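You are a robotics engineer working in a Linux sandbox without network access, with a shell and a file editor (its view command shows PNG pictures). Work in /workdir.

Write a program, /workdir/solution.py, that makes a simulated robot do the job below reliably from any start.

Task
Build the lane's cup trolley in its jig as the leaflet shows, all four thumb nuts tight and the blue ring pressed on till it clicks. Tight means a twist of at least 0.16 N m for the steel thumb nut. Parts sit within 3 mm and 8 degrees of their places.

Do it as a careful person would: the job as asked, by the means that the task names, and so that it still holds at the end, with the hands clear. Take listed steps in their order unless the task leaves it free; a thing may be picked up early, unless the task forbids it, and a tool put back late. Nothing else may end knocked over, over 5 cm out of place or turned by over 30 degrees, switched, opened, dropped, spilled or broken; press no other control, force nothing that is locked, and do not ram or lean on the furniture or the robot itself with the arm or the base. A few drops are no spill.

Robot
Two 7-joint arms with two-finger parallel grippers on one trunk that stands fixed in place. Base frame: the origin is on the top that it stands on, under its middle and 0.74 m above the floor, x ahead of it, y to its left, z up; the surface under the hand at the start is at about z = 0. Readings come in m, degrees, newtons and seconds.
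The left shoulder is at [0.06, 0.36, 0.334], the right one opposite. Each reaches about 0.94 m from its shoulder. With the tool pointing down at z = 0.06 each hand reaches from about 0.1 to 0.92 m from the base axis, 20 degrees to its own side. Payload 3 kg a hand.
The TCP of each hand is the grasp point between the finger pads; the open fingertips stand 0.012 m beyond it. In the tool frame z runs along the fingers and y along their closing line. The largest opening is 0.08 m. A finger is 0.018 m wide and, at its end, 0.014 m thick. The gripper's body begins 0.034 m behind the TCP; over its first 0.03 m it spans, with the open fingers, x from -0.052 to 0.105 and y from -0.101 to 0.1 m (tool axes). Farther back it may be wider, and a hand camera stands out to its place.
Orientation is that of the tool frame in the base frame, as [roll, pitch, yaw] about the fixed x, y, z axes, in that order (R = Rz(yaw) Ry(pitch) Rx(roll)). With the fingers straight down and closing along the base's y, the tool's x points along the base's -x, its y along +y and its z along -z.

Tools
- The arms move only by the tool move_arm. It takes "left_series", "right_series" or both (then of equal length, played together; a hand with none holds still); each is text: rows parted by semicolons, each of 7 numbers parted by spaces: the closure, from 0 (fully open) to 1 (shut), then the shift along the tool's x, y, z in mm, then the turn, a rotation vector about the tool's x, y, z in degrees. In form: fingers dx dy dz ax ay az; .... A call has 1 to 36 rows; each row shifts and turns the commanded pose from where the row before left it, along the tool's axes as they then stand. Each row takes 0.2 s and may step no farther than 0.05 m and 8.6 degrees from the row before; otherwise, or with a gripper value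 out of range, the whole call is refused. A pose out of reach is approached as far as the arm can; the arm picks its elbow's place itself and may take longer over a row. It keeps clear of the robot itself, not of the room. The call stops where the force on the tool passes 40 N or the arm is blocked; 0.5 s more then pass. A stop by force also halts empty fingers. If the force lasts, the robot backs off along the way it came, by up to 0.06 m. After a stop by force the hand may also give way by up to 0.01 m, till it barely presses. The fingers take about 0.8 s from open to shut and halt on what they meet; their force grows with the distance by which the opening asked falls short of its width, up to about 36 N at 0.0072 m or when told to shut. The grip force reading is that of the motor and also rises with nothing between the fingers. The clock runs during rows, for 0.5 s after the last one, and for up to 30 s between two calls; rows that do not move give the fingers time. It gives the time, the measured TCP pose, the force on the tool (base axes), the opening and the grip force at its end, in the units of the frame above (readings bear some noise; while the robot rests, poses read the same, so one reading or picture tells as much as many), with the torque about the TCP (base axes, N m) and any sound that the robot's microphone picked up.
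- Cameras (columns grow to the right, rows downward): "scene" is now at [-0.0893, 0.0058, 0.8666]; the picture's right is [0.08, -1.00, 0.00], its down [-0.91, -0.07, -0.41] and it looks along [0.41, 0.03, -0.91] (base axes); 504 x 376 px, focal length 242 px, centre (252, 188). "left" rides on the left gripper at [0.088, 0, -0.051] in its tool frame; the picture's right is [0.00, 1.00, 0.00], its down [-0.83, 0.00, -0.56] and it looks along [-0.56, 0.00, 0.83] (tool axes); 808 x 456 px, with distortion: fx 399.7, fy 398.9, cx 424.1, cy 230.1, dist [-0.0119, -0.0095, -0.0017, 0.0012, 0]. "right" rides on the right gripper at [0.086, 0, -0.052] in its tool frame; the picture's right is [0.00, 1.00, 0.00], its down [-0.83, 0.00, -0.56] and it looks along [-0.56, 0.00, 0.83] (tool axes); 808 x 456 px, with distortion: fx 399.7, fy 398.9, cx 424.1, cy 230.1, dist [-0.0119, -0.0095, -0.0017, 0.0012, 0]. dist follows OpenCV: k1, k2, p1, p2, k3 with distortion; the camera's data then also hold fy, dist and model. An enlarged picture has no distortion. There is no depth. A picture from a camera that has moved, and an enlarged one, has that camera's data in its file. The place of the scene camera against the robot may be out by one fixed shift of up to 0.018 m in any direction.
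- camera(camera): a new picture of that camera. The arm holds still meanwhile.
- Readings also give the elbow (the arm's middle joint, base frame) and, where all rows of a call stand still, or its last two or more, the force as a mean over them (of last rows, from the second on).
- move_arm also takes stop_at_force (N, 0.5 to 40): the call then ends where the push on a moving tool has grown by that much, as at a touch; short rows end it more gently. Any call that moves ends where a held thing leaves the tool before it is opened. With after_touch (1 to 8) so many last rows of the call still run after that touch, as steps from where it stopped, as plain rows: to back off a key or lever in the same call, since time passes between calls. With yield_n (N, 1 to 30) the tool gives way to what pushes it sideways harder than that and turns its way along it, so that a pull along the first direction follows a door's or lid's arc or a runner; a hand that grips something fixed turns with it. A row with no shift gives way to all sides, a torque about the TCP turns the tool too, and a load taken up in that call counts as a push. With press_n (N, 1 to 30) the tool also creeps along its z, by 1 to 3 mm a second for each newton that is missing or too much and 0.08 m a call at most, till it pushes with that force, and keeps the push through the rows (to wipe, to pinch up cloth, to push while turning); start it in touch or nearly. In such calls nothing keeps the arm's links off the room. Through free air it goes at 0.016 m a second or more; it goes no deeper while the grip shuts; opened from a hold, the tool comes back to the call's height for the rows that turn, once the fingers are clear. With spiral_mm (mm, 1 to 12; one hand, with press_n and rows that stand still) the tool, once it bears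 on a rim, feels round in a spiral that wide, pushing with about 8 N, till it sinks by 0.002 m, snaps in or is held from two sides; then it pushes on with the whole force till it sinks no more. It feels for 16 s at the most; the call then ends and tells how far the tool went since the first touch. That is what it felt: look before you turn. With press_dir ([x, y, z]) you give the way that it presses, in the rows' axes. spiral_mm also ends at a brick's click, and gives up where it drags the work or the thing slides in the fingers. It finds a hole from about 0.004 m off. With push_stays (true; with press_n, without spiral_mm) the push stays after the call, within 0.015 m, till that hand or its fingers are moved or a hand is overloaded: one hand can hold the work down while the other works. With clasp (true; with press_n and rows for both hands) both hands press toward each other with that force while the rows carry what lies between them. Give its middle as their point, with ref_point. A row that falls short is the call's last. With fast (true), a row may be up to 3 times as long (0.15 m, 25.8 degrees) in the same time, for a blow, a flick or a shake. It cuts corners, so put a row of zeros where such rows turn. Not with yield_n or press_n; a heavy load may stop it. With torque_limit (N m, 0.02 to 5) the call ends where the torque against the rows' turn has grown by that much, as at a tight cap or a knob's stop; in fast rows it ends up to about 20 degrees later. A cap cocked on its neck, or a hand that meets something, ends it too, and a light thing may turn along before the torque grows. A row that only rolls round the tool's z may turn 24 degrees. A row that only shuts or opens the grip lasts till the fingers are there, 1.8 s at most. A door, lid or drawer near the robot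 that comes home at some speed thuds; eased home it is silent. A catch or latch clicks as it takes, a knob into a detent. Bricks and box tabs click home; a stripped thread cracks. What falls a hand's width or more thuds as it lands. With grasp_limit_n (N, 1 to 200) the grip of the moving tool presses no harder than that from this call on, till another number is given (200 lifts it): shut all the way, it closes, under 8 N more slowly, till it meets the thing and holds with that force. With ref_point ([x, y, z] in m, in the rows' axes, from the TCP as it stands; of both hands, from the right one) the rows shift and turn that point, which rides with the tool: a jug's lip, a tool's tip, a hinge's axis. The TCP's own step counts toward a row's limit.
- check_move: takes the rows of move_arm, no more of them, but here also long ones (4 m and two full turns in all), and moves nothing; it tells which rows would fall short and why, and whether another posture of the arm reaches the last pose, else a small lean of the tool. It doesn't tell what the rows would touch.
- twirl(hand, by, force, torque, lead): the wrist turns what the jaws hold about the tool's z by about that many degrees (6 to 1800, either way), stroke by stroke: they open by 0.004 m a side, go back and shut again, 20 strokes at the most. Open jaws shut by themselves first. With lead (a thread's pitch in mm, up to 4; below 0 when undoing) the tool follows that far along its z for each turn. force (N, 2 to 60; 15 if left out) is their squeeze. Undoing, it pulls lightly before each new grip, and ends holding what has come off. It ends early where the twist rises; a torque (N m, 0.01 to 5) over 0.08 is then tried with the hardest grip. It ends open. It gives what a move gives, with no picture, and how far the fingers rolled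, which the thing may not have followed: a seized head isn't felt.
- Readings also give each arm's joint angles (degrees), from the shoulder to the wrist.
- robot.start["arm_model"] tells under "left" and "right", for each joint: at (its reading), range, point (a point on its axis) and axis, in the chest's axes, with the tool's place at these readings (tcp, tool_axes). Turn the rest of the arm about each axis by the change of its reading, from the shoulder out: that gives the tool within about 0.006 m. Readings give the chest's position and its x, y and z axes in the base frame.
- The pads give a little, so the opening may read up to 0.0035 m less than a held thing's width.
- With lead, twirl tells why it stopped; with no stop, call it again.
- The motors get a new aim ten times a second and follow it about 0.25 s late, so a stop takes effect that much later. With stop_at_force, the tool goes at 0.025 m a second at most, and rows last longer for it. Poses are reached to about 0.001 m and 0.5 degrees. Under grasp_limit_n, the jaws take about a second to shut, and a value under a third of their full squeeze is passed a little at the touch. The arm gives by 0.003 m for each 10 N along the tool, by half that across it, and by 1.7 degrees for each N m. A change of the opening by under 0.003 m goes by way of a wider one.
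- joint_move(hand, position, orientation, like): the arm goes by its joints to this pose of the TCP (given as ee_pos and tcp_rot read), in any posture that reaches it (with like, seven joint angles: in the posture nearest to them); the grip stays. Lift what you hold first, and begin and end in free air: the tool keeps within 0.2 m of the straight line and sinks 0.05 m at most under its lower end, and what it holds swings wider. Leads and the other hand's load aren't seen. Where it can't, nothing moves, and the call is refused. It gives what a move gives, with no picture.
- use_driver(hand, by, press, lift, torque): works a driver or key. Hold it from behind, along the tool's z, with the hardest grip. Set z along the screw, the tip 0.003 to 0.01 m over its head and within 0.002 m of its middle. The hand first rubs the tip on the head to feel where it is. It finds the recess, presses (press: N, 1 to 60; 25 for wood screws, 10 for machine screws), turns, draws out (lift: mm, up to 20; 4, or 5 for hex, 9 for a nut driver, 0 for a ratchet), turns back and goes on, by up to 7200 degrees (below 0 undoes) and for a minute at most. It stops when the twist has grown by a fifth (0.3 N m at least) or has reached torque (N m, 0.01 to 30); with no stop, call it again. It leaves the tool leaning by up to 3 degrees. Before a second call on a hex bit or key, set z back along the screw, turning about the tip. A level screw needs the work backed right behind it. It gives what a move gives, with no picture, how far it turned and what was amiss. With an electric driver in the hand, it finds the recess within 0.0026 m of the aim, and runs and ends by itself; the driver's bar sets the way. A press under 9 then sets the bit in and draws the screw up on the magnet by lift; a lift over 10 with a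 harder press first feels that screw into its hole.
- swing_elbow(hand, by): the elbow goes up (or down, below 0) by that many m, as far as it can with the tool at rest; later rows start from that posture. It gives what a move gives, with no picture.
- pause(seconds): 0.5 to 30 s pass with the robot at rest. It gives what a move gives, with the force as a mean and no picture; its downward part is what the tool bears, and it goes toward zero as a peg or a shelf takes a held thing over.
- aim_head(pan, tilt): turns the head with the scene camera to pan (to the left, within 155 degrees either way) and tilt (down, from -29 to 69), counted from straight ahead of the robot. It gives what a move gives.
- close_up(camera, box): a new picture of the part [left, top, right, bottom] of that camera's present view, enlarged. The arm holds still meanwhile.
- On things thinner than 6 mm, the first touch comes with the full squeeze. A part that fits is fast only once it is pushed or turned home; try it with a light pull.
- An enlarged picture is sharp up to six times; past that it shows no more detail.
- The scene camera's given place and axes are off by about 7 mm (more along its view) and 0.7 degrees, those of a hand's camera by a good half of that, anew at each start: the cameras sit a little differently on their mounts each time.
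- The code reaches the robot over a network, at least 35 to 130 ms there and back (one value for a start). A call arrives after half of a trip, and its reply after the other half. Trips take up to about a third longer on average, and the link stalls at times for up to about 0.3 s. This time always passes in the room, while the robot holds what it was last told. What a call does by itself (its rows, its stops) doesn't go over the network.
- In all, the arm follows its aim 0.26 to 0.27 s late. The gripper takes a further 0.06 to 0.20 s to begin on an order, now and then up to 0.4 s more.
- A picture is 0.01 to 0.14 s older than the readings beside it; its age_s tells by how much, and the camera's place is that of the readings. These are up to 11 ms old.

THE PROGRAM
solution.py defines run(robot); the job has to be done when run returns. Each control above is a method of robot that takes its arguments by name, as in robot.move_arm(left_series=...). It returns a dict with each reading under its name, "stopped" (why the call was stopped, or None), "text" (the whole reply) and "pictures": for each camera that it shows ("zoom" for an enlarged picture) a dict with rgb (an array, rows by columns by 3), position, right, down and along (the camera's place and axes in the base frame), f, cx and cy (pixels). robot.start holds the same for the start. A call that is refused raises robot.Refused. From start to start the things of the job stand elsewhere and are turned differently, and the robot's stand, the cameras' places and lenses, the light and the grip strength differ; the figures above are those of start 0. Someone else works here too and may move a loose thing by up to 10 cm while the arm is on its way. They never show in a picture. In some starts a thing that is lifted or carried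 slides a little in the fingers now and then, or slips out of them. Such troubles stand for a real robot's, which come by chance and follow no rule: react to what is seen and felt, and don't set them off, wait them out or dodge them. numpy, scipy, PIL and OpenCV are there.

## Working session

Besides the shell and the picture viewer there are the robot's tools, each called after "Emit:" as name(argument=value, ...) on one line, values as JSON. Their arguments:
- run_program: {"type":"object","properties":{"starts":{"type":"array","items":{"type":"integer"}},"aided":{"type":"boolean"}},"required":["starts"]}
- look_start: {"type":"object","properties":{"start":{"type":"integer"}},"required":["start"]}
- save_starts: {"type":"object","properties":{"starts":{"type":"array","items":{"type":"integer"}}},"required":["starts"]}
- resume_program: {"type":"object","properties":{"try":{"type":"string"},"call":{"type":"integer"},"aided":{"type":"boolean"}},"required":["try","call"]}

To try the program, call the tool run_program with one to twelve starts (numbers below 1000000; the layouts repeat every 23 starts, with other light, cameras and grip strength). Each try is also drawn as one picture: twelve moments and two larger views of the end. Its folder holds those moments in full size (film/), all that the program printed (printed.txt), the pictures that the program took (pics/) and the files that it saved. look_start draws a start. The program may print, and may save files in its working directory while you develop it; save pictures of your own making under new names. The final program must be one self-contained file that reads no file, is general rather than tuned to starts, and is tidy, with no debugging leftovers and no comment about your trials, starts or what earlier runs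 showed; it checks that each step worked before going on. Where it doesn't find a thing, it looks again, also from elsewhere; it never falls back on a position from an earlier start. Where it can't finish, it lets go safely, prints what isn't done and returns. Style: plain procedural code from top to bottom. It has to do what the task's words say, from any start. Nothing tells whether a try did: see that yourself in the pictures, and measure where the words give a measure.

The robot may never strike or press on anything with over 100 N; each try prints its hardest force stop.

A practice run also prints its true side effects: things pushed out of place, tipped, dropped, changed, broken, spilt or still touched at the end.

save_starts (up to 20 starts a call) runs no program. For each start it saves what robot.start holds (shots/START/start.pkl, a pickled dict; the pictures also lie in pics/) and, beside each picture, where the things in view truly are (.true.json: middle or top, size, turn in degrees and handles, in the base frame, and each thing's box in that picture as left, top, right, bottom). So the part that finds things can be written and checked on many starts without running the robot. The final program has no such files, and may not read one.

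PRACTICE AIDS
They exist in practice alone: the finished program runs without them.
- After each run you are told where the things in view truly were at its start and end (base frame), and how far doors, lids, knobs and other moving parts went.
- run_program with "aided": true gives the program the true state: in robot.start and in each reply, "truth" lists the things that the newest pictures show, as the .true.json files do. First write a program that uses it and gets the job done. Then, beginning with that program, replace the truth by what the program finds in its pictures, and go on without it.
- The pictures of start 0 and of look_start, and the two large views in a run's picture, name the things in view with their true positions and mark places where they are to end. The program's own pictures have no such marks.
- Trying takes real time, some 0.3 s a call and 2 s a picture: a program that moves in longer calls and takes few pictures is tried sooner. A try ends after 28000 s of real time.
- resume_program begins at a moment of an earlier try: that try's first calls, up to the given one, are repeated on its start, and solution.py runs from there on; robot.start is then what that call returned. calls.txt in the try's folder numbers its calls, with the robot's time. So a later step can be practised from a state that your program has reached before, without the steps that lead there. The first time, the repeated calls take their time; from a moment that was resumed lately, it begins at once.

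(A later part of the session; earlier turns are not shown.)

```bash
cd /workdir; cat src/40_see* src/45_parts*
```

```text
# ---------------------------------------------------------------- pictures

def balanced(rgb):
    """A picture with its colours scaled so that the bench has a set colour."""
    rgb = rgb.astype(np.float32) / 255
    coarse = cv2.blur(rgb, (5, 5))[::4, ::4].copy()
    hue, saturation, value = np.moveaxis(cv2.cvtColor(coarse, cv2.COLOR_RGB2HSV), -1, 0)
    bench = coarse[(np.abs(hue - 170) < 35) & (saturation > 0.15) & (value > 0.15)]
    if len(bench) < 200:
        return rgb
    tint = np.median(bench / bench.sum(1, keepdims=True), 0)
    return (rgb * BENCH / tint / np.percentile(bench.sum(1), 70)).astype(np.float32)


def view_of(picture, rgb):
    """A balanced picture with its camera, and its pixels sorted by colour."""
    u, _, v = np.linalg.svd(np.array([picture["right"], picture["down"], picture["along"]]).T)
    smooth = cv2.GaussianBlur(rgb, (0, 0), 0.9)
    hue, saturation, value = np.moveaxis(cv2.cvtColor(smooth, cv2.COLOR_RGB2HSV), -1, 0)
    hue = wrap(hue - 150) + 150
    colours = {kind: (hue > low) & (hue < high) & (saturation > least) & (value > 0.08)
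               for kind, (low, high, least) in COLOURS.items()}
    coloured = np.any(list(colours.values()), 0)
    teal = (np.minimum(smooth[..., 1], smooth[..., 2]) - smooth[..., 0]) / np.maximum(value, 0.05)
    bench = (np.clip((teal - 0.09) / 0.1, 0, 1) * ~coloured).astype(np.float32)
    return dict(rgb=smooth, value=value.copy(), colours=colours, bench=bench, grey=(1 - bench) * ~coloured,
                place=np.array(picture["position"], float), axes=u @ v, f=picture["f"],
                centre=np.array([picture["cx"], picture["cy"]]), clear_rows=len(rgb))


def remounted(view, fix):
    """The view with its camera shifted and turned in its own axes."""
    return dict(view, place=view["place"] + view["axes"] @ fix[:3],
                axes=view["axes"] @ Rotation.from_rotvec(fix[3:]).as_matrix())


def stitched(tiles):
    """One view from enlarged pictures that a camera took without moving."""
    f = tiles[0]["f"]
    corners = np.array([[-tile["cx"] * f / tile["f"], -tile["cy"] * f / tile["f"]] for tile in tiles])
    size = (corners.max(0) - corners.min(0)).astype(int) + tiles[0]["rgb"].shape[1::-1]
    canvas = np.zeros((size[1], size[0], 3), np.float32)
    for tile, corner in zip(tiles, corners - corners.min(0)):
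        shift = np.c_[np.eye(2) * f / tile["f"], corner]
        cv2.warpAffine(balanced(tile["rgb"]), shift, tuple(size.tolist()), canvas, borderMode=cv2.BORDER_TRANSPARENT)
    return view_of(dict(tiles[0], cx=-corners[:, 0].min(), cy=-corners[:, 1].min()), canvas)


def project(view, points):
    seen = (points - view["place"]) @ view["axes"]
    return view["centre"] + view["f"] * seen[..., :2] / np.maximum(seen[..., 2:], 1e-3)


def on_level(view, pixels, z):
    """Where the rays through pixels meet a level plane."""
    slopes = (np.asarray(pixels, float) - view["centre"]) / view["f"]
    rays = slopes @ view["axes"][:, :2].T + view["axes"][:, 2]
    return view["place"] + rays * (z - view["place"][2]) / np.minimum(rays[..., 2:], -1e-6)


def in_picture(view, pixels, margin=1):
    return ((pixels >= margin) & (pixels <= np.array(view["value"].shape[::-1]) - 1 - margin)).all(-1)


def sample(image, pixels):
    """The image's values at an array of pixels, two levels deep; 0 outside."""
    return cv2.remap(image, pixels.astype(np.float32), None, cv2.INTER_LINEAR)


def cover_of(view, points, grow=0):
    """The pixels that the hull of some points covers, and so many more round them."""
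    mask = np.zeros(view["value"].shape, np.uint8)
    cv2.fillConvexPoly(mask, cv2.convexHull(project(view, points).astype(np.int32)), 1)
    return cv2.dilate(mask, np.ones((2 * grow + 1,) * 2)) > 0


def from_above(view, middle, half, cell, z):
    """A level grid about a point, and the view's bench, grey and value layers over it."""
    steps = np.arange(-round(half / cell), round(half / cell) + 1) * cell
    points = grid(steps, steps).reshape(len(steps), len(steps), 3) + at_height(middle, z)
    pixels = project(view, points)
    return (points, *(sample(view[layer], pixels) for layer in ("bench", "grey", "value")))


def mean_over(layer, cell, radius, inside):
    """The layer's mean over a shape, given as a test on x and y, centred on each cell."""
    steps = np.arange(-round(radius / cell), round(radius / cell) + 1) * cell
    kernel = inside(*np.meshgrid(steps, steps, indexing="ij")).astype(np.float32)
    return cv2.filter2D(layer.astype(np.float32), -1, kernel / kernel.sum(), borderType=cv2.BORDER_CONSTANT)


def ring_mean(layer, cell, inner, outer, heading=0, spread=181):
    return mean_over(layer, cell, outer, lambda x, y: (np.hypot(x, y) >= inner) & (np.hypot(x, y) <= outer)
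                     & (np.abs(wrap(np.degrees(np.arctan2(y, x)) - heading)) < spread))


def beyond_box(x, y, yaw, half):
    """How far points lie outside a turned rectangle."""
    cos, sin = np.cos(np.radians(yaw)), np.sin(np.radians(yaw))
    return np.maximum(np.abs(x * cos + y * sin) - half[0], np.abs(y * cos - x * sin) - half[1])


def peaks(score, least, size):
    found = np.argwhere((score > least) & (score == ndimage.maximum_filter(score, size)))
    return sorted(map(tuple, found), key=lambda cell: -score[cell])


def circle(radius, z, count=24):
    angles = np.linspace(0, 2 * np.pi, count, endpoint=False)
    return np.c_[radius * np.cos(angles), radius * np.sin(angles), np.full(count, z)]


# ---------------------------------------------------------------- the jig and the leaflet

def find_jig(view, middle, half, cell, yaws):
    """The best match for a dark frame with bench around it and the chassis in it: score and frame."""
    points, bench, grey, value = from_above(view, middle, half, cell, PLATE_TOP)
    dark = grey * np.clip((0.55 - value) / 0.15, 0, 1)
    best = (-np.inf, None)
    for yaw in yaws:
        score = (mean_over(dark, cell, 0.14, lambda x, y: np.abs(beyond_box(x, y, yaw, PLATE) + 0.007) < 0.006)
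                 + mean_over(bench, cell, 0.14, lambda x, y: np.abs(beyond_box(x, y, yaw, PLATE) - 0.007) < 0.006)
                 - mean_over(bench, cell, 0.14, lambda x, y: beyond_box(x, y, yaw, CHASSIS) < 0))
        at = np.unravel_index(score.argmax(), score.shape)
        best = max(best, (score[at], (*points[at][:2], yaw)), key=lambda match: match[0])
    return best


def find_leaflet(view, jig):
    """The frame at the middle of the leaflet's foot, which runs along one side of the jig; or None."""
    along, out = np.arange(-0.4, 0.4, 0.002), np.arange(0.07, 0.4, 0.002)
    best = (0.5, None)
    for yaw in jig[2] + np.arange(-8, 9, 2.0)[:, None] + [0, 180]:
        for frame in ((jig[0], jig[1], heading) for heading in yaw):
            pixels = project(view, from_frame(frame, grid(along, out)).reshape(len(along), len(out), 3))
            bench, paper = sample(view["bench"], pixels), sample(view["grey"] * (view["value"] > 0.4), pixels)
            step = np.minimum(np.roll(bench, 3, 1), np.roll(paper, -2, 1))[:, 3:-3]
            step = ndimage.uniform_filter(step, (round(LEAFLET_LENGTH / 0.002), 3), mode="constant")
            i, j = np.unravel_index(step.argmax(), step.shape)
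            if step[i, j] > best[0]:
                best = step[i, j], (*from_frame(frame, [along[i], out[j + 3], 0])[:2], wrap(frame[2]))
    return best[1]


def on_leaflet(job, view, point):
    """Whether the camera sees the leaflet where it would see this point."""
    camera, point = to_frame(job["leaflet"], [view["place"], point])
    normal = turn(0, -LEAFLET_LEAN) @ [0, 1, 0]
    share = -(camera @ normal) / ((point - camera) @ normal)
    hit = camera + share * (point - camera)
    return share > 0 and abs(hit[0]) < LEAFLET_LENGTH / 2 + 0.005 and 0 < hit[2] < LEAFLET_HEIGHT + 0.01


def box_edges(half, z, count=30):
    """Points on a level rectangle, with their outward normals."""
    shares = np.linspace(-0.92, 0.92, count)
    points = np.vstack([grid(shares, [1]), grid(shares, [-1]), grid([1], shares), grid([-1], shares)])
    return points * [*half, 0] + [0, 0, z], np.repeat([[0, 1, 0], [0, -1, 0], [1, 0, 0], [-1, 0, 0]], count, 0)


def find_edges(view, points, normals, signs, reach):
    """The sharpest edge across each point: its pixel, the direction across it, and whether it is plain to see.

    A sign says that the outside is the brighter (1), the darker (-1) or either (0).
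    """
    pixels = project(view, points)
    across = unit(project(view, points + 1e-4 * np.cross(normals, [0, 0, 1])) - pixels)[:, ::-1] * [-1, 1]
    across *= np.sign(((project(view, points + 1e-4 * normals) - pixels) * across).sum(1))[:, None]
    steps = np.arange(-reach - 0.5, reach + 0.6, 0.5)
    strips = pixels[:, None] + steps[:, None] * across[:, None]
    slope = np.gradient(sample(view["rgb"], strips), axis=1)
    slope = np.where(signs[:, None] == 0, norm(slope) / np.sqrt(3), slope[..., 1] * signs[:, None])
    rows, top = np.arange(len(points)), slope[:, 1:-1].argmax(1) + 1
    before, peak, after = (slope[rows, top + k] for k in (-1, 0, 1))
    offsets = steps[top] + 0.5 * np.clip(0.5 * (before - after) / np.minimum(before - 2 * peak + after, -1e-9), -1, 1)
    return pixels + offsets[:, None] * across, across, (peak > 0.006) & in_picture(view, strips, 3).all(1)


def fit_edges(views, guess, place, prior, reaches):
    """Fits a model's numbers to the edges in some views; gives them and the share of the edges that agree.

    place(numbers, view) gives the view as it is to be read, and the model's points, normals, signs and visibility.
    """
    def misses(numbers):
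        models = (place(numbers, view) for view in views)
        return np.concatenate([((project(view, points) - pixels) * across).sum(1)[plain]
                               for (view, points, *_), (pixels, across, plain) in zip(models, edges)])

    numbers = np.array(guess, float)
    for reach in reaches:
        edges, expected = [], 0
        for view in views:
            view, points, normals, signs, visible = place(numbers, view)
            pixels, across, plain = find_edges(view, points, normals, signs, reach)
            edges.append((pixels, across, plain & visible))
            expected += (visible & in_picture(view, project(view, points), 6)).sum()
        numbers = least_squares(lambda x: np.r_[misses(x), (x - guess) * prior], numbers, x_scale=1e-3,
                                loss="cauchy", f_scale=max(0.4, reach / 6), max_nfev=20).x
    return numbers, (np.abs(misses(numbers)) < 0.8).sum() / max(expected, 40)


def place_jig(numbers, view):
    """The plate's and the chassis's edges for a camera fix, the plate's frame and the chassis's."""
    view = remounted(view, numbers[:6])
    plate, chassis = ((x, y, np.degrees(yaw)) for x, y, yaw in (numbers[6:9], numbers[6:9] + numbers[9:12]))
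    (rim, normals), top = box_edges(PLATE, PLATE_TOP), box_edges(CHASSIS, CHASSIS_TOP)[0]
    points = np.vstack([from_frame(plate, rim), from_frame(chassis, top)])
    normals, signs = np.tile(normals @ turn(2, plate[2]).T, (2, 1)), np.repeat([1, -1], len(rim))
    return view, points, normals, signs, (signs < 0) | (((view["place"] - points) * normals).sum(1) < 0)


def socket_first(views, jig):
    """The jig's frame, turned round if the tag's socket shows at the other side of the chassis."""
    frames, matches = [jig, (jig[0], jig[1], wrap(jig[2] + 180))], []
    for frame in frames:
        rim = from_frame(frame, circle(SOCKET, SOCKET_TOP, 48) + [*TAG_PLACE, 0])
        found = [(view, *find_edges(view, rim, unit(rim - rim.mean(0)), np.zeros(48), 4)) for view in views]
        matches.append(sum((plain & (norm(pixels - project(view, rim)) < 1.2)).sum() for view, pixels, _, plain in found))
    log('socket', matches)  # dev
    return frames[int(matches[1] > 1.5 * matches[0])]


def fit_jig(views, jig):
    """A hand camera's fix and the chassis's frame from views of the jig, or None."""
    matches = [find_jig(view, jig, 0.18, 0.002, jig[2] + np.arange(-4, 5, 2.0)) for view in views]
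    views = [(view, frame) for view, (score, frame) in zip(views, matches) if score > 1.1]
    if len(views) < 3:
        return None
    shifts = np.vstack([np.c_[-view["axes"][:2], np.eye(2)] for view, _ in views] + [0.05 * np.eye(3, 5)])
    start = np.linalg.lstsq(shifts, np.r_[np.ravel([frame[:2] for _, frame in views]), 0, 0, 0], rcond=None)[0]
    guess = np.r_[start[:3], 0, 0, 0, start[3:], np.radians(np.mean([frame[2] for _, frame in views])), 0, 0, 0]
    prior = np.r_[[30] * 3, [60] * 3, [1] * 3, [300, 300, 30]]
    numbers, share = fit_edges([view for view, _ in views], guess, place_jig, prior, (9, 6, 4, 2, 2))
    x, y, yaw = numbers[6:9] + numbers[9:12]
    log('jig fit', numbers * 1000, np.degrees(yaw), share, len(views))  # dev
    if share < 0.35:
        return None
    return numbers[:6], socket_first([remounted(view, numbers[:6]) for view, _ in views], (x, y, np.degrees(yaw)))



# ---------------------------------------------------------------- the loose parts

def loose(kind, foot, axes, miss):
    """A part on the bench; `miss` tells by how much its picture differs from what it should be."""
    return dict(kind=kind, foot=foot, axes=axes, miss=miss, level=0.0)


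def middle_of(kind):
    return np.array([0, 0, PARTS[kind]["height"] / 2])


def centre_of(thing):
    return thing["foot"] + thing["axes"] @ middle_of(thing["kind"])


def outline_of(kind):
    """Points whose hull is the part, in its own axes."""
    if kind in SHAPES:
        return np.vstack([circle(radius, z) for radius, *ends in SHAPES[kind][0] for z in ends])
    half = CHASSIS if kind == "deck" else (CLAMP_LENGTH / 2, PARTS[kind]["width"] / 2)
    return np.vstack([grid([-1, 1], [-1, 1]) * [*half, 0] + [0, 0, z] for z in (0, PARTS[kind]["height"])])


def resting(kind, spot, axes):
    """The foot of a part that rests with its middle over a spot."""
    return spot - at_height(axes @ middle_of(kind), (outline_of(kind) @ axes[2]).min())


def placed(kind, foot, axes):
    return foot + outline_of(kind) @ axes.T


def fit_outline(view, contour, points, guess, pose, prior=0):
    """Fits the numbers of pose(numbers) = (foot, axes) so that the points' hull matches a contour.

    Gives the numbers and the mismatch in metres.
    """
    directions = circle(1, 0)[:, :2].T
    seen = (contour @ directions).max(0)
    pixel = norm(pose(guess)[0] - view["place"]) / view["f"]

    def misses(numbers):
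        foot, axes = pose(numbers)
        pixels = np.clip(project(view, foot + points @ axes.T), 0, view["value"].shape[::-1])
        miss = (pixels @ directions).max(0) - seen
        return miss - np.clip(miss.mean(), -1, 1.5)

    numbers = least_squares(lambda x: np.r_[misses(x), (x - guess) * prior], guess, x_scale="jac", loss="soft_l1",
                            max_nfev=25).x
    return numbers, np.sqrt(np.mean(misses(numbers) ** 2)) * pixel


def standing(numbers):
    return at_height(numbers, 0), turn(2, np.degrees(numbers[2]) if len(numbers) > 2 else 0)


def patches(view, kind):
    """Contours of the patches that have this part's colour."""
    mask = view["colours"][kind].astype(np.uint8)
    if kind != "ring":
        mask = cv2.morphologyEx(mask, cv2.MORPH_OPEN, np.ones((3, 3)))
    mask = cv2.morphologyEx(mask, cv2.MORPH_CLOSE, np.ones((5, 5)))
    contours = cv2.findContours(mask, cv2.RETR_EXTERNAL, cv2.CHAIN_APPROX_NONE)[0]
    return [contour[:, 0].astype(np.float32) for contour in contours]


def find_coloured(view, kind):
    """Patches of a part's colour and of about its size."""
    least = 0.3 * np.prod(np.sort(np.ptp(outline_of(kind), axis=0))[:2])
    for contour in patches(view, kind):
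        depth = (on_level(view, contour.mean(0), 0.01) - view["place"]) @ view["axes"][:, 2]
        if depth > 1.5 or not least < cv2.contourArea(cv2.convexHull(contour)) * (depth / view["f"]) ** 2 < 0.006:
            continue
        flat = on_level(view, contour, PARTS[kind]["height"] / 2)[:, :2]
        guess = flat.mean(0)
        if kind == "clamp":
            long_way = np.linalg.svd(flat - guess, full_matrices=False)[2][0]
            guess = np.r_[guess, np.arctan2(long_way[1], long_way[0])]
        numbers, miss = fit_outline(view, contour, outline_of(kind), guess, standing)
        yield loose(kind, *standing(numbers), miss)


def holes_on_top(view, clamp):
    """Whether the clamp shows its two holes in its upper face."""
    top = np.vstack([circle(radius, PARTS["clamp"]["height"], 12) for radius in (0.001, 0.0025)])
    spots = np.array([top + [x, 0, 0] for x in (-0.016, 0.016, -0.006, 0.006)])
    shades = np.percentile(sample(view["value"], project(view, clamp["foot"] + spots @ clamp["axes"].T)), 15, axis=1)
    log('   holes', shades)  # dev
    return shades[:2].mean() < 0.75 * shades[2:].mean()


def drawing(view, kind, foot, axes, half):
    """A round part as the camera would see it, with a number for each kind of surface and for the ground round it."""
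    cylinders, bores, _ = SHAPES[kind]
    corner = project(view, foot + axes @ middle_of(kind)) - half

    def paint(canvas, points, label):
        if len(points) > 2:
            pixels = np.round((project(view, foot + points @ axes.T) - corner) * 16).astype(np.int32)
            cv2.fillConvexPoly(canvas, cv2.convexHull(pixels), label, shift=4)

    canvas, beyond = np.zeros((2, 2 * half + 1, 2 * half + 1), np.uint8)
    cv2.circle(canvas, (half, half), half, 1, -1)
    sight, normals = unit(view["place"] - foot - axes @ middle_of(kind)), circle(1, 0, 48) @ axes.T
    near = int(sight @ axes[:, 2] > 0)
    mirrors_ceiling = (normals @ sight > 0) & (2 * (normals @ sight) * normals[:, 2] > sight[2])
    for radius, *ends in cylinders if near else cylinders[::-1]:
        rims = np.array([circle(radius, z, 48) for z in ends])
        paint(canvas, rims.reshape(-1, 3), 2)
        paint(canvas, rims[:, mirrors_ceiling].reshape(-1, 3), 3)
        paint(canvas, rims[near], 4)
    paint(canvas, circle(bores[near], near * PARTS[kind]["height"]), 5)
    paint(beyond, circle(bores[1 - near], (1 - near) * PARTS[kind]["height"]), 1)
    return np.where((canvas == 5) & (beyond == 1), 1, canvas)


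def is_built(job, kind, points):
    """Whether a part of this kind has been built in at each of some points."""
    return np.any([(other == kind) & (norm((foot - points)[..., :2]) < 0.015) for other, foot, _ in built_parts(job)], 0)


def edge_field(image, floor):
    """The direction of an image's edges as a doubled angle, fading where the slope is under a floor."""
    down, right = np.gradient(image)
    return np.float32([right ** 2 - down ** 2, 2 * right * down] / (right ** 2 + down ** 2 + floor ** 2))


def match_drawing(view, layers, kind, spots, axes):
    """How well a part's drawing fits with the part at each of a grid of spots.

    The first two layers are the picture's edges; the drawing's surfaces are to explain the contrast in the others.
    """
    spot = spots[:spots.shape[1]].mean((0, 1))
    foot = resting(kind, spot, axes)
    centres = project(view, spots + foot + axes @ middle_of(kind) - spot)
    middle = centres.mean((0, 1)).round()
    scale = view["f"] / ((spot - view["place"]) @ view["axes"][:, 2])
    half = round(scale * (norm(outline_of(kind) - middle_of(kind)).max() + 0.004))
    play = int(np.abs(centres - middle).max()) + 2
    windows = [cv2.getRectSubPix(layer, (2 * (half + play) + 1,) * 2, tuple(middle.tolist())) for layer in layers]
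    labels = drawing(view, kind, foot, axes, half)

    def total(window, mask):
        return cv2.matchTemplate(window, mask.astype(np.float32), cv2.TM_CCORR)

    drawn = edge_field(cv2.GaussianBlur(np.float32([0, 0, 1, 1, 2, 3])[labels], (0, 0), 0.8), 0.2)
    edges = (total(windows[0], drawn[0]) + total(windows[1], drawn[1])) / (2.6 * np.hypot(*drawn).sum() ** 0.85)
    masks = [labels == label for label in np.unique(labels)[1:]]
    sums = np.array([[total(window, mask) for window in windows[2:]] for mask in masks])
    even = (sums.sum(0) ** 2).sum(0) / np.count_nonzero(labels)
    explained = sum((part ** 2).sum(0) / mask.sum() for part, mask in zip(sums, masks)) - even
    contrast = total(sum(window ** 2 for window in windows[2:]), labels > 0) - even
    return sample(np.float32(0.65 * edges + 0.35 * explained / (contrast + 0.003 * labels.size)), centres - middle + play)


def settle_round(job, views, thing):
    """Gives a round part the resting pose that fits the views best; tells how well, and its lead over other tilts."""
    kind = thing["kind"]
    layers = [[*edge_field(np.log(view["rgb"].mean(2) + 0.05), 0.015),
               *([view["grey"], 3 * view["value"]] if kind == "nut" else [np.float32(view["colours"][kind])])]
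              for view in views]
    steps = np.arange(-0.012, 0.0121, 0.0004)
    flat = at_height(centre_of(thing), thing["level"]) + grid(steps, steps).reshape(len(steps), len(steps), 3)
    rises = (0, -0.004, -0.008, 0.002, 0.005, 0.01, 0.015) if len(views) > 1 else (0,)
    spots = np.vstack([flat + [0, 0, rise] for rise in rises if thing["level"] + rise > -0.001])
    doubt, matches = 0.03 * (spots[..., 2] != thing["level"]) + is_built(job, kind, spots), []
    for tilt in SHAPES[kind][2]:
        for heading in range(0, 360, 15) if tilt % 180 else [0]:
            axes = turn(2, heading) @ turn(0, tilt)
            fit = np.mean([match_drawing(view, seen, kind, spots, axes) for view, seen in zip(views, layers)], 0)
            fit -= doubt + 0.03 * (tilt % 90 > 10)
            best = spots.reshape(-1, 3)[fit.argmax()]
            near = (fit > fit.max() - 0.015) & (norm(spots - best) < 0.002)
            matches.append((fit.max(), tilt, spots[near].mean(0), axes))
    fit, tilt, spot, axes = max(matches, key=lambda match: match[0] + 0.07 * (len(views) == 1 and match[1] == 0))
    thing.update(foot=resting(kind, spot, axes), axes=axes, level=spot[2])
    log('   settled', kind, len(views), tilt, spot, fit, max(match[0] for match in matches if match[1] != tilt))  # dev
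    return fit, fit - max(match[0] for match in matches if match[1] != tilt)


def find_nuts(view, middle, half, cell):
    """Grey spots with bench around them; a round one is the likelier to be a nut."""
    rim = circle(PARTS["nut"]["width"] / 2, PARTS["nut"]["height"], 48)
    points, bench, grey, _ = from_above(view, middle, half, cell, rim[0, 2])
    disc = np.min([ring_mean(grey, cell, 0.005, 0.0095, heading, 31) for heading in range(0, 360, 60)], 0)
    sides = np.sort([ring_mean(bench, cell, 0.0135, 0.017, heading, 23) for heading in range(0, 360, 45)], 0)
    score = np.maximum(disc, 0.7 * ring_mean(grey, cell, 0, 0.0065)) * (sides.mean(0) + sides[0] / 2) / 1.5

    def place(numbers, _):
        return view, rim + at_height(numbers, 0), circle(1, 0, 48), np.zeros(48), np.ones(48, bool)

    for at in peaks(score, 0.42, round(0.024 / cell)):
        spot, _ = fit_edges([view], points[at][:2], place, 300, (3, 2))
        yield loose("nut", at_height(spot, 0), np.eye(3), 0.004 * (1 - score[at]))


def find_nuts_on_work(job, view):
    """Spots on the jig's plate, the deck and its black disc that are lighter or darker than the rest."""
    def cover(outline, heights, grow):
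        return cover_of(view, from_frame(job["jig"], np.vstack([outline + [0, 0, z] for z in heights])), grow)

    plate, deck = (grid([-1, 1], [-1, 1]) * [*half, 0] for half in (PLATE, CHASSIS))
    odd = np.zeros_like(view["value"])
    for surface in (cover(plate, [PLATE_TOP], 0) & ~cover(deck, [PLATE_TOP, DECK_TOP], 2),
                    cover(deck, [DECK_TOP], 0) & ~cover(circle(PARTS["deck"]["radius"], 0), [DECK_TOP, BOSS_TOP], 2),
                    cover(circle(DECK_DISC - 0.002, 0), [BOSS_TOP], 0)):
        if surface.any():
            odd[surface] = np.abs(np.log((view["value"][surface] + 0.05) / (np.median(view["value"][surface]) + 0.05))) > 0.17
    for kind, foot, axes in built_parts(job):
        odd[cover_of(view, placed(kind, foot, axes), 1) & (kind == "nut")] = 0
    points, _, odd, _ = from_above(dict(view, grey=view["grey"] * odd), job["jig"], 0.16, 0.001, middle_of("nut")[2])
    score = ring_mean(odd, 0.001, 0, 0.01)
    for at in peaks(score, 0.4, 24):
        yield loose("nut", at_height(points[at], 0), np.eye(3), 0.004 * (1 - score[at]))


def find_decks(view, middle, half, level):
    """Black discs in the middle of a light oblong, of the size that a deck has on this level."""
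    cell = 0.002
    points, _, grey, value = from_above(view, middle, half, cell, level + 0.018)
    sheet = np.min([ring_mean(value * grey, cell, 0.028, 0.036, heading, 31) for heading in range(0, 360, 60)], 0)
    score = (1 - ring_mean(value, cell, 0, 0.019) / np.maximum(sheet, 0.02)) * (ring_mean(grey, cell, 0, 0.036) > 0.8)
    for at in peaks(score, 0.25, 25):
        points_near, _, grey, value = from_above(view, points[at], 0.09, cell, level + 0.01)
        light = grey * (value > 0.6 * sheet[at])
        x, y = np.moveaxis(points_near[..., :2] - points[at][:2], -1, 0)
        beyond = [beyond_box(x, y, yaw, CHASSIS) for yaw in range(180)]
        match = [light[np.abs(far + 0.006) < 0.006].mean() - light[np.abs(far - 0.006) < 0.006].mean() for far in beyond]
        if max(match) > 0.3:
            disc = on_level(view, project(view, points[at]), 0.018)
            yield loose("deck", at_height(disc, 0.004), turn(2, np.argmax(match)), 0.0)


def fit_deck(views, foot, axes, prior):
    """The deck's foot and axes from its edges, its holes and its black disc, with the share of them that agree."""
    rim, outward = box_edges(CHASSIS, DECK_THICKNESS)
    rounds = [circle(DECK_DISC, PARTS["deck"]["height"], 48)]
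    rounds += [circle(DECK_HOLE, DECK_THICKNESS, 12) + [*stud, 0] for stud in STUDS]
    points = np.vstack([rim] + rounds)
    normals = np.vstack([outward] + [unit(round_ - round_.mean(0)) for round_ in rounds])
    signs = np.repeat([0, 1, 0], [len(rim), 48, 48])

    def pose(numbers):
        return foot + numbers[:3], Rotation.from_rotvec(numbers[3:]).as_matrix() @ axes

    def place(numbers, view):
        origin, turned = pose(numbers)
        moved = origin + points @ turned.T
        return view, moved, normals @ turned.T, signs, project(view, moved)[:, 1] < view["clear_rows"]

    numbers, share = fit_edges(views, np.zeros(6), place, prior, (16, 12, 8, 5, 3, 2, 2))
    return *pose(numbers), share


def has_deck(job):
    return any(step[0] == "deck" for step in job["built"])


def lift_onto_work(job, view, thing):
    """Moves a part along the line of sight onto the work or the jig's plate, if it shows there."""
    pixel, levels = project(view, centre_of(thing)), [(CHASSIS_TOP, CHASSIS), (PLATE_TOP, PLATE)]
    if has_deck(job):
        levels = [(BOSS_TOP, [0.75 * DECK_DISC] * 2), (DECK_TOP, CHASSIS)] + levels
    elif thing["kind"] == "deck":
        levels = [(STUD_TOP, PLATE)]
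    for level, half in levels:
        spot = on_level(view, pixel, level + middle_of(thing["kind"])[2])
        if beyond_box(*to_frame(job["jig"], spot)[:2], 0, half) < 0.002:
            thing.update(foot=at_height(spot, level), level=level)
            return


def out_of_bounds(job, view, thing):
    """Whether what looks like a loose part belongs to the work, the robot, the leaflet or the wall."""
    centre = centre_of(thing)
    by_arm = min(norm((centre - shoulder)[:2]) for shoulder in job["shoulder"].values()) < 0.11
    return (is_built(job, thing["kind"], centre) or (thing["level"] > 0 and thing["kind"] not in job["upset"])
            or by_arm or on_leaflet(job, view, centre) or to_frame(job["leaflet"], centre)[1] > WALL_BEHIND)


def in_plain_view(view, thing, margin):
    """Whether a part, or the middle of a large one, lies in the picture and clear of the fingers."""
    pixels = project(view, thing["foot"] + np.clip(outline_of(thing["kind"]), -0.031, 0.031) @ thing["axes"].T)
    return in_picture(view, pixels, margin).all() and pixels[:, 1].max() < view["clear_rows"] - margin


def find_things(job, view, middle, half, cell, more=()):
    """The loose parts that a view shows about a point. Built parts are blanked out of the view's colours."""
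    def sifted(things):
        for thing in things:
            lift_onto_work(job, view, thing)
            if (np.abs(thing["foot"] - middle)[:2].max() < half and in_plain_view(view, thing, 3)
                    and not out_of_bounds(job, view, thing)):
                yield thing

    for kind, foot, axes in built_parts(job):
        if kind in COLOURS:
            view["colours"][kind] &= ~cover_of(view, placed(kind, foot, axes), 4)
    levels = (0, DECK_TOP) if "deck" in job["upset"] else (0,)
    found = list(sifted(deck for level in levels for deck in find_decks(view, middle, half, level)))[:1]
    nuts = [nut for nut in find_nuts(view, middle, half, cell) if all(
        beyond_box(*(nut["foot"] - deck["foot"])[:2], yaw_of(-deck["axes"]), CHASSIS) > 0.004 for deck in found)]
    others = nuts + list(more) + [thing for kind in COLOURS for thing in find_coloured(view, kind)]
    for thing in sorted(sifted(others), key=lambda thing: thing["miss"]):
        if all(norm(thing["foot"] - other["foot"]) > 0.012 for other in found):
            found.append(thing)
    return found


def clutter_round(view, thing):
    """Posts for the grey and dark things near a part on the bench, such as the deck's rest."""
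    points, _, grey, _ = from_above(view, thing["foot"], 0.06, 0.001, 0.01)
    skipped = cover_of(view, placed(thing["kind"], thing["foot"], thing["axes"]), 5)
    skipped[int(view["clear_rows"]):] = True
    taken = (grey > 0.7) & (sample(skipped.astype(np.float32), project(view, points)) == 0) & (thing["level"] < 0.004)
    posts = points[::3, ::3][ndimage.binary_erosion(taken, iterations=2)[::3, ::3]]
    return np.c_[posts, np.full(len(posts), 0.003)]
```

```bash
cd /workdir; cat src/50_look* src/55_take*
```

```text
# ---------------------------------------------------------------- looking

def enlarged(robot, camera, box):
    return robot.close_up(camera=camera, box=[float(side) for side in box])["pictures"]["zoom"]


def scene_view(robot, job, pan=0):
    """A sharp view of the bench from the head, with both arms out of the way."""
    for hand in sorted(SIDE, key=lambda hand: -tool_pose(job, hand)[0][0]):
        park(robot, job, hand)
    job["now"] = robot.aim_head(pan=pan, tilt=64)
    picture = robot.camera(camera="scene")["pictures"]["scene"]
    whole = view_of(picture, balanced(picture["rgb"]))
    size = np.array(picture["rgb"].shape[1::-1])
    corners = np.clip(project(whole, grid([-0.02, 0.8], [-0.56, 0.56]) @ turn(2, pan).T), 0, size)
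    low, high = corners.min(0), corners.max(0)
    tile = size * (((high - low) / [3, 2] + 4) / size).max()
    starts = grid(np.linspace(low[0], high[0] - tile[0], 3), np.linspace(low[1], high[1] - tile[1], 2))[:, :2]
    view = stitched([enlarged(robot, "scene", [*start, *start + tile]) for start in np.clip(starts, 0, size - tile)])
    return dict(view, place=view["place"] + job["scene shift"])


def hand_view(robot, job, hand):
    """What a hand's camera sees once the arm is at rest."""
    note(job, hand, robot.pause(seconds=0.5))
    picture = enlarged(robot, hand, [0, 0, *robot.start["pictures"][hand]["rgb"].shape[1::-1]])
    view = remounted(view_of(picture, balanced(picture["rgb"])), job["fix"].get(hand, np.zeros(6)))
    position, axes = tool_pose(job, hand)
    return dict(view, clear_rows=project(view, position + axes @ [0.012, 0, FINGERTIP])[1])


def find_work(robot, job):
    """Finds the jig and the leaflet; gives the view that showed them."""
    for pan in (0, 20, -20):
        view = scene_view(robot, job, pan)
        score, jig = find_jig(view, (0.4, 0), 0.5, 0.004, np.arange(0, 180, 3.0))
        leaflet = find_leaflet(view, jig) if score > 1.1 else None
        log('work', score, jig, leaflet)  # dev
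        if leaflet:
            job["jig"], job["leaflet"] = (jig[0], jig[1], leaflet[2] + wrap(jig[2] - leaflet[2], 180)), leaflet
            return view
    raise RuntimeError("the jig and the leaflet are not to be seen")


def measure_jig(robot, job, hand):
    """Looks at the jig from several sides to learn how the hand's camera sits and where this arm finds the chassis."""
    middle = at_height(job["jig"], 0)
    outward = middle - job["shoulder"][hand]
    for extra in (0, 25, -25):
        views = []
        for heading, sideways in ((60, 0), (-30, -0.07), (-30, 0.07), (-130, 0)):
            others = np.array([0, 15, -15, 30, -30, 45, -45])
            axes = pointing_down(np.degrees(np.arctan2(outward[1], outward[0])) - SIDE[hand] * heading + extra + others)
            if reach(robot, job, {hand: 0}, middle + axes @ [0.055, sideways, -0.195], axes, np.abs(others))[0]:
                views.append(hand_view(robot, job, hand))
        fitted = fit_jig(views, job["jig"])
        if fitted:
            job["fix"][hand], job["chassis"][hand] = fitted
            return


def list_things(job, view):
    """Notes the loose parts, and the bare places on the bench, that the head's camera shows."""
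    on_work = find_nuts_on_work(job, view) if has_deck(job) else ()
    job["things"] = find_things(job, view, np.array([0.4, 0, 0]), 0.56, 0.001, on_work)
    covers = [cover_of(view, placed(thing["kind"], thing["foot"], thing["axes"]), 6)
              for thing in job["things"] if thing["kind"] != "deck"]
    points, bench, _, _ = from_above(dict(view, bench=np.max([view["bench"], *covers], 0)), (0.35, 0), 0.4, 0.002, 0)
    bare = ndimage.distance_transform_edt(np.pad(bench > 0.5, 1))[1:-1, 1:-1] * 0.002
    job["bare"] = np.c_[points[::8, ::8].reshape(-1, 3), bare[::8, ::8].ravel()]
    log('things', [(t['kind'], t['foot'].round(3).tolist(), round(float(t['miss']) * 1000, 1)) for t in job['things']])  # dev


def survey(robot, job):
    """Finds the jig and the parts, and sorts the hands, the one farther from the wall first."""
    view = find_work(robot, job)
    hands = sorted(SIDE, key=lambda hand: to_frame(job["leaflet"], job["shoulder"][hand])[1])
    for hand in reversed(hands):
        measure_jig(robot, job, hand)
    job["hands"] = [hand for hand in hands if hand in job["fix"]]
    if not job["hands"]:
        raise RuntimeError("the hand cameras don't make out the jig")
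    chassis = job["chassis"][job["hands"][0]]
    shift = at_height(chassis, 0) - at_height(job["jig"], 0)
    job["scene shift"], job["jig"] = shift, chassis
    job["leaflet"] = (*(at_height(job["leaflet"], 0) + shift)[:2], job["leaflet"][2])
    list_things(job, dict(view, place=view["place"] + shift))


def alike(one, other, within):
    return one["kind"] == other["kind"] and norm((centre_of(one) - centre_of(other))[:2]) < within


def look_down(robot, job, hand):
    """Brings the list of loose parts up to date under a hand; gives the view."""
    view = hand_view(robot, job, hand)
    below = on_level(view, view["centre"], 0)
    seen = find_things(job, view, below, 0.14, 0.0005)
    unseen = [old for old in job["things"] if not any(alike(old, new, 0.02) for new in seen)]
    job["things"] = seen + [old for old in unseen if norm(old["foot"] - below) > 0.06 or not in_plain_view(view, old, 15)]
    log('seen', [(t['kind'], t['foot'].round(4).tolist(), round(float(t['miss']) * 1000, 1)) for t in seen])  # dev
    return view


def single_out(job, thing):
    """Takes the entry for a part off the list of loose parts; gives it, or None."""
    job["things"].sort(key=lambda other: (other["kind"] != thing["kind"], norm(centre_of(other) - centre_of(thing))))
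    return job["things"].pop(0) if job["things"] and alike(job["things"][0], thing, 0.03) else None


def misses_at(job, thing):
    """The vain tries at a part in this place."""
    return [miss for miss in job["misses"] if alike(miss, thing, 0.015)]


def known(job, kind, misses=np.inf):
    """The listed parts of a kind that have been tried in vain no more than so often."""
    return [thing for thing in job["things"] if thing["kind"] == kind and len(misses_at(job, thing)) <= misses]


def look_at(robot, job, spot, yaw):
    """Points a hand's camera at a spot, if possible looking along a yaw; gives the hand, or None."""
    others = np.arange(-180, 180, 15.0)
    axes = pointing_down(yaw + others)
    return reach(robot, job, dict(zip(job["hands"], (0, 25))), spot + axes @ [0.03, 0, -0.15], axes, np.abs(others), 250)[0]


def search(robot, job, kind):
    """Looks for a part from the head and with the hands: near the trunk, out to the sides, then all over the bench."""
    def look_over(spots):
        for spot, yaw in spots:
            hand = None if known(job, kind, 0) else look_at(robot, job, np.array(spot), yaw)
            if hand:
                look_down(robot, job, hand)

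    list_things(job, scene_view(robot, job))
    look_over([((0.09, 0, 0), 180), ((0.03, 0.1, 0), -130), ((0.03, -0.1, 0), 130)])
    for pan in (30, -30):
        if not known(job, kind, 0):
            view = scene_view(robot, job, pan)
            beyond = find_things(job, view, turn(2, pan) @ [0.4, 0, 0], 0.56, 0.001)
            job["things"] += [new for new in beyond if not any(alike(new, old, 0.03) for old in job["things"])]
    spots = grid([0.2, 0.35, 0.5, 0.65], np.arange(-0.5, 0.55, 0.2))
    look_over((spot, 180) for spot in sorted(spots, key=lambda spot: norm(spot - job["last seen"])))


def choose(robot, job, kind):
    """The part to try next: one that lies on the jig, else a near and plain one."""
    if not known(job, kind) or (known(job, kind, 3) and not known(job, kind, 2)):
        search(robot, job, kind)
    if not known(job, kind):
        raise RuntimeError(f"no {kind} is to be seen")
    return min(known(job, kind), key=lambda thing: norm(thing["foot"] - job["last seen"]) + 100 * thing["miss"]
               + 0.6 * len(misses_at(job, thing)) - (thing["level"] > 0))


# ---------------------------------------------------------------- taking and putting down

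def opening_for(width, spare):
    return np.minimum(width + spare, OPENING - 0.002)


def in_tool_axes(thing, axes):
    """A part's axes in the tool's; one that fits either way up counts as the way that is the easier to stand up."""
    turned = np.swapaxes(axes, -1, -2) @ thing["axes"]
    flipped = (turned[..., 2] @ [0.2, 0, -1] < 0) & (thing["kind"] in EITHER_WAY_UP)
    return turned @ turn(0, 180 * flipped)


def lean_of(turned):
    """The hand's lean at which a held part is upright; nan if there is none."""
    lean = wrap(np.degrees(np.arctan2(turned[..., 0, 2], -turned[..., 2, 2])) - 11) + 11
    return np.where(np.abs(turned[..., 1, 2]) < 0.2, lean, np.nan)


def shortfall(lean):
    return np.abs(lean - np.clip(lean, min(LEANS), max(LEANS)))


def setting_lean(needed):
    """The lean for putting a part down: the one that stands it up, or if that is too far, the one that lays it flat."""
    return np.nan_to_num(np.where(shortfall(needed) < RIGHTS_ITSELF, needed, needed - 90 * np.sign(needed)))


def grips(job, thing, posts):
    """The ways to take a part, as arrays: TCP position, tool axes, cost, what the grip may read, the opening before.

    A part that has fallen over is best taken with the hand leaning, so that leaning the other way stands it up.
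    Where there is no room for that, any grip will do to move it to a better place.
    """
    kind, part, up = thing["kind"], PARTS[thing["kind"]], thing["axes"][:, 2]
    upright, inverted = up[2] > 0.8, up[2] < -0.8
    yaws, leans, _ = grid(np.arange(0, 360, 90 if kind == "clamp" else 15), [0] if kind == "deck" else LEANS).T
    frame = thing["axes"] if upright else turn(2, np.degrees(np.arctan2(up[1], up[0])))
    axes = frame @ pointing_down(yaws) @ turn(1, leans)
    turned = in_tool_axes(thing, axes)
    needed = lean_of(turned)
    askew = np.isnan(needed)
    spans = np.ptp(outline_of(kind) @ turned[:, 1].T, axis=0)
    widths = np.where(askew | inverted | (kind == "clamp"), spans, part["width"])
    setting = setting_lean(needed)
    costs = np.where(np.abs(needed) < 5, 0, 110 + np.abs(leans) + 3 * shortfall(setting) + 200 * (setting != needed))
    costs += 1000 * (widths - part["width"]) + askew * (100 + 100 * np.abs(np.sin(np.radians(2 * yaws))))
    for miss in misses_at(job, thing):
        costs = costs + 100 * (np.abs(axes[:, :, 1] @ miss["closing"]) > 0.9)

    pad = np.where(askew, 0.5, 0.73)[:, None] * part["height"]
    if upright or inverted:
        pad = part["grip"] - 0.006 if upright else np.mean(max(SHAPES[kind][0])[1:])
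    targets = centre_of(thing) + (pad - part["height"] / 2) * (axes @ turned)[:, :, 2] - 0.006 * axes[:, :, 2]
    targets[:, 2] = np.maximum(targets[:, 2], thing["level"] + lowest_tcp(axes))
    spare_depth = centre_of(thing)[2] + (upright or inverted) * (part["height"] / 2 - 0.003) - targets[:, 2] + lowest_tcp(axes)
    posts = posts[(posts[:, 2] > thing["level"] + 0.002) & (norm(posts[:, :2] - thing["foot"][:2]) < 0.2)]
    posts = np.vstack([posts, [9, 9, 0, 0]])
    lifts, spares, _ = grid([0, 0.004, 0.008], [0.016, 0.008]).T
    costs = np.array([costs + crowding(posts, targets + [0, 0, lift], axes, opening_for(widths, spare))
                      + np.where(lift < spare_depth - 0.002, 6000 * lift, np.inf) + 3000 * (0.016 - spare)
                      for lift, spare in zip(lifts, spares)])
    best = costs.argmin(0)
    return dict(target=targets + np.outer(lifts[best], [0, 0, 1]), axes=axes, cost=costs.min(0), widest=widths + 0.003,
                narrowest=np.where(askew | inverted, 0.008, widths - 0.005), opening=opening_for(widths, spares[best]))


def settle_deck(view, deck):
    """Puts the deck where its edges are, with its lowest corner on the bench unless it lies on something."""
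    tilts = [np.eye(3)] + [turn(axis, angle) for axis in (0, 1) for angle in (-18, 18) if deck["level"] > 0]
    fits = [fit_deck([view], deck["foot"], deck["axes"] @ tilt, np.array([10, 10, 30, 3, 3, 1])) for tilt in tilts]
    foot, axes, share = max(fits, key=lambda fit: fit[2])
    lowest = (foot + (grid([-1, 1], [-1, 1]) * [*CHASSIS, 0]) @ axes.T)[:, 2].min()
    sight = foot - view["place"]
    deck["foot"], deck["axes"] = foot - sight / sight[2] * (lowest if lowest < 0.006 else 0), axes
    deck["level"] = min(deck["level"], deck["foot"][2])
    log('deck', foot, deck['foot'], yaw_of(-axes), np.degrees(np.arccos(axes[2, 2])), lowest, share)  # dev
    return share > 0.4


def settle(job, views, thing):
    """Works out from the views how a part lies; tells whether it is there and whether its pose is beyond doubt."""
    kind, sighting = thing["kind"], single_out(job, thing)
    undisturbed = kind not in job["upset"] and not misses_at(job, thing)
    if kind in SHAPES:
        if sighting and len(views) == 1 and not alike(sighting, thing, 0.008):
            thing.update(sighting)
        fit, lead = settle_round(job, views, thing)
        upright = thing["axes"][2, 2] > 0.99
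        if sighting and upright and norm(sighting["foot"] - thing["foot"]) < 0.0015:
            thing["foot"] = sighting["foot"]
        if len(views) == 1:
            return fit > 0.22, upright and fit > 0.42 and undisturbed
        return fit > (0.33 if thing["level"] > 0.006 else 0.39), lead > 0.04 or len(views) > 2
    if not sighting:
        return False, False
    thing.update(sighting)
    if kind == "deck":
        return settle_deck(views[-1], thing), True
    on_side = sum(not holes_on_top(view, thing) for view in views) > len(views) / 2
    if on_side:
        axes = thing["axes"] @ turn(0, 90)
        thing.update(foot=resting(kind, thing["foot"], axes), axes=axes)
    return True, len(views) > 1 or (undisturbed and not on_side)


def hover_over(robot, job, hands, thing):
    """Brings a hand over a part and looks at it until it is plain how it lies; gives the hand and its grip."""
    single_out(job, thing)
    views, ways, sure = [], grips(job, thing, obstacles(job)), True
    for look in range(1, 7):
        hand, index = reach(robot, job, hands, ways["target"], ways["axes"], ways["cost"]) if sure else (None, None)
        if sure: log('== hover', thing['kind'], thing['foot'], hand, index, None if index is None else ways['cost'][index])  # dev
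        if not hand and (not sure or len(views) < 2):
            sight = views[-1]["axes"][:, 2] if views else thing["foot"]
            hand = look_at(robot, job, centre_of(thing), np.degrees(np.arctan2(sight[1], sight[0])) + 110)
        if not hand:
            break
        views.append(look_down(robot, job, hand))
        there, sure = settle(job, views, thing)
        if not there:
            return None, None
        planned, ways = ways["cost"], grips(job, thing, np.vstack([obstacles(job), clutter_round(views[-1], thing)]))
        if sure and index is not None:
            likeness = (ways["axes"] * job["aim"][hand][1]).sum((1, 2))
            grip = {name: values[likeness.argmax()] for name, values in ways.items()}
            log('   grip', likeness.max(), grip['cost'], grip['target'], grip['opening'])  # dev
            if likeness.max() > 2.95 and grip["cost"] < planned[index] + 15 * look ** 2:
                return hand, grip
    job["things"].append(thing)
    return None, None


def close_on(robot, job, hand, thing, grip):
    """Goes down to a part, grips it and lifts it; tells whether it is in the hand."""
    target, axes, top = grip["target"], grip["axes"], 2 * centre_of(thing)[2] - thing["level"]
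    set_fingers(robot, job, hand, grip["opening"])
    slide(robot, job, hand, drawn_back(target, axes, target[2] + 0.04), axes)
    stopped = slide(robot, job, hand, target, axes, step=0.005, stop_at_force=8)["stopped"]
    position, axes = tool_pose(job, hand)
    if not stopped or position[2] - FINGERTIP < top - 0.004:
        width = set_fingers(robot, job, hand, 0)
        if grip["narrowest"] < width < grip["widest"]:
            turned, centre = in_tool_axes(thing, axes), (centre_of(thing) - position) @ axes * [1, 0, 1]
            job["held"] = dict(kind=thing["kind"], hand=hand, width=width + 0.001, axes=turned,
                               foot=centre - turned @ middle_of(thing["kind"]))
            log('   held', job['held']['foot'] * 1000, lean_of(turned))  # dev
            stuck = slide(robot, job, hand, drawn_back(position, axes, position[2] + 0.008), step=0.004, stop_at_force=12)
            if not stuck["stopped"] and back_out(robot, job, hand):
                return True
    log('!! grip failed', stopped)  # dev
    job["held"] = None
    set_fingers(robot, job, hand, grip["opening"])
    back_out(robot, job, hand)
    return False


def stud_under(job, thing):
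    """The step of a nut that has fallen upright onto a free stud; else None."""
    if thing["kind"] == "nut" and thing["axes"][2, 2] > 0.99 and thing["level"] > CHASSIS_TOP:
        for step in STEPS:
            if step[0] == "nut" and norm(to_frame(job["jig"], thing["foot"])[:2] - step[1]) < 0.005:
                return step


def take(robot, job, hands, kind):
    """Picks a part up with one of some hands, each with its handicap. A nut on a stud is left there; gives its step."""
    for _ in range(12):
        thing = choose(robot, job, kind)
        job["last seen"] = thing["foot"]
        hand, grip = hover_over(robot, job, hands, thing)
        if hand and (stud_under(job, thing) or close_on(robot, job, hand, thing, grip)):
            job["misses"] = [miss for miss in job["misses"] if not alike(miss, thing, 0.015)]
            return stud_under(job, thing)
        log('!! miss', kind, hand)  # dev
        job["misses"].append(dict(thing, closing=grip["axes"][:, 1] if hand else np.zeros(3)))
        if hand:
            job["things"].append(thing)
    raise RuntimeError(f"the {kind} can't be picked up")


def let_go(robot, job, hand, width):
    job["held"] = None
    set_fingers(robot, job, hand, opening_for(width, 0.008))
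    back_out(robot, job, hand)


def free_spots(job, kind):
    """Bare places on the bench for a part, well apart, each with a cost that is low for a roomy one near the jig."""
    posts, spots, bare = obstacles(job), job["bare"][:, :3], job["bare"][:, 3]
    room = np.minimum(bare, (norm(spots[:, None, :2] - posts[:, :2]) - posts[:, 3]).min(1))
    room -= {"deck": norm(CHASSIS), "clamp": CLAMP_LENGTH / 2}.get(kind, PARTS[kind]["radius"])
    costs = 6000 * np.maximum(0, 0.045 - room) + 100 * norm(spots - at_height(job["jig"], 0))
    chosen = []
    for spot, cost in sorted(zip(spots[room > 0.005], costs[room > 0.005]), key=lambda pair: pair[1]):
        if len(chosen) < 30 and all(norm(spot - other) > 0.06 for other, _ in chosen):
            chosen.append((spot, cost))
    return chosen


def cost_of_taking(job, hand, kind, rest, spots, yaws):
    """What the best grips would cost a hand, with a part's axes at rest turned by each yaw, at each spot."""
    ways = grips(job, loose(kind, resting(kind, np.zeros(3), rest), rest, 0.0), np.zeros((0, 4)))
    costs, turned = np.full(len(spots), 400.0), turn(2, yaws)
    for way in ways["cost"].argsort()[:3]:
        targets, axes = spots + turned @ ways["target"][way], turned @ ways["axes"][way]
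        extra = ways["cost"][way] - ways["cost"].min() + crowding(obstacles(job), targets, axes, ways["opening"][way])
        for cost, _, index, _ in ranked_postures(job, hand, targets, axes, extra):
            costs[index] = min(costs[index], cost)
    return costs


def put_down(robot, job, taker):
    """Puts the held part down, upright if it can, on a bare place of the bench where a hand can take it well."""
    held = job["held"]
    kind, hand, needed = held["kind"], held["hand"], lean_of(held["axes"])
    tool = pointing_down(0) @ turn(1, np.clip(setting_lean(needed), min(LEANS), max(LEANS)))
    up = tool @ held["axes"][:, 2]
    rest = (turn(2, yaw_of(-tool @ held["axes"])) if up[2] > 0.8
            else turn(2, np.degrees(np.arctan2(up[0], -up[1]))) @ turn(0, 90))
    choices = [(spot, cost, yaw) for spot, cost in free_spots(job, kind) for yaw in range(0, 360, 30)]
    spots, costs, yaws = map(np.array, zip(*choices))
    axes = turn(2, yaws) @ tool
    targets = spots - axes @ centre_of(held)
    targets[:, 2] = max(-(placed(kind, held["foot"], held["axes"]) @ tool[2]).min(), lowest_tcp(tool) - 0.0015)
    costs += crowding(obstacles(job), targets, axes, opening_for(held["width"], 0.016))
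    costs += cost_of_taking(job, taker, kind, rest, spots, yaws)
    _, index = reach(robot, job, {hand: 0}, targets, axes, costs)
    log('== put down', hand, taker, None if index is None else (spots[index], costs[index], costs.min()), needed, up)  # dev
    if index is None:
        raise RuntimeError(f"there is no place to put the {kind} down")
    slide(robot, job, hand, drawn_back(targets[index], axes[index], targets[index, 2] + 0.012))
    slide(robot, job, hand, targets[index] - [0, 0, 0.001], step=0.003, stop_at_force=4)
    let_go(robot, job, hand, held["width"])
    rest = turn(2, yaws[index]) @ rest
    job["things"].append(loose(kind, resting(kind, spots[index], rest), rest, 0.0))
    job["last seen"] = spots[index]
    if up[2] < 0.999:
        job["upset"].add(kind)
```

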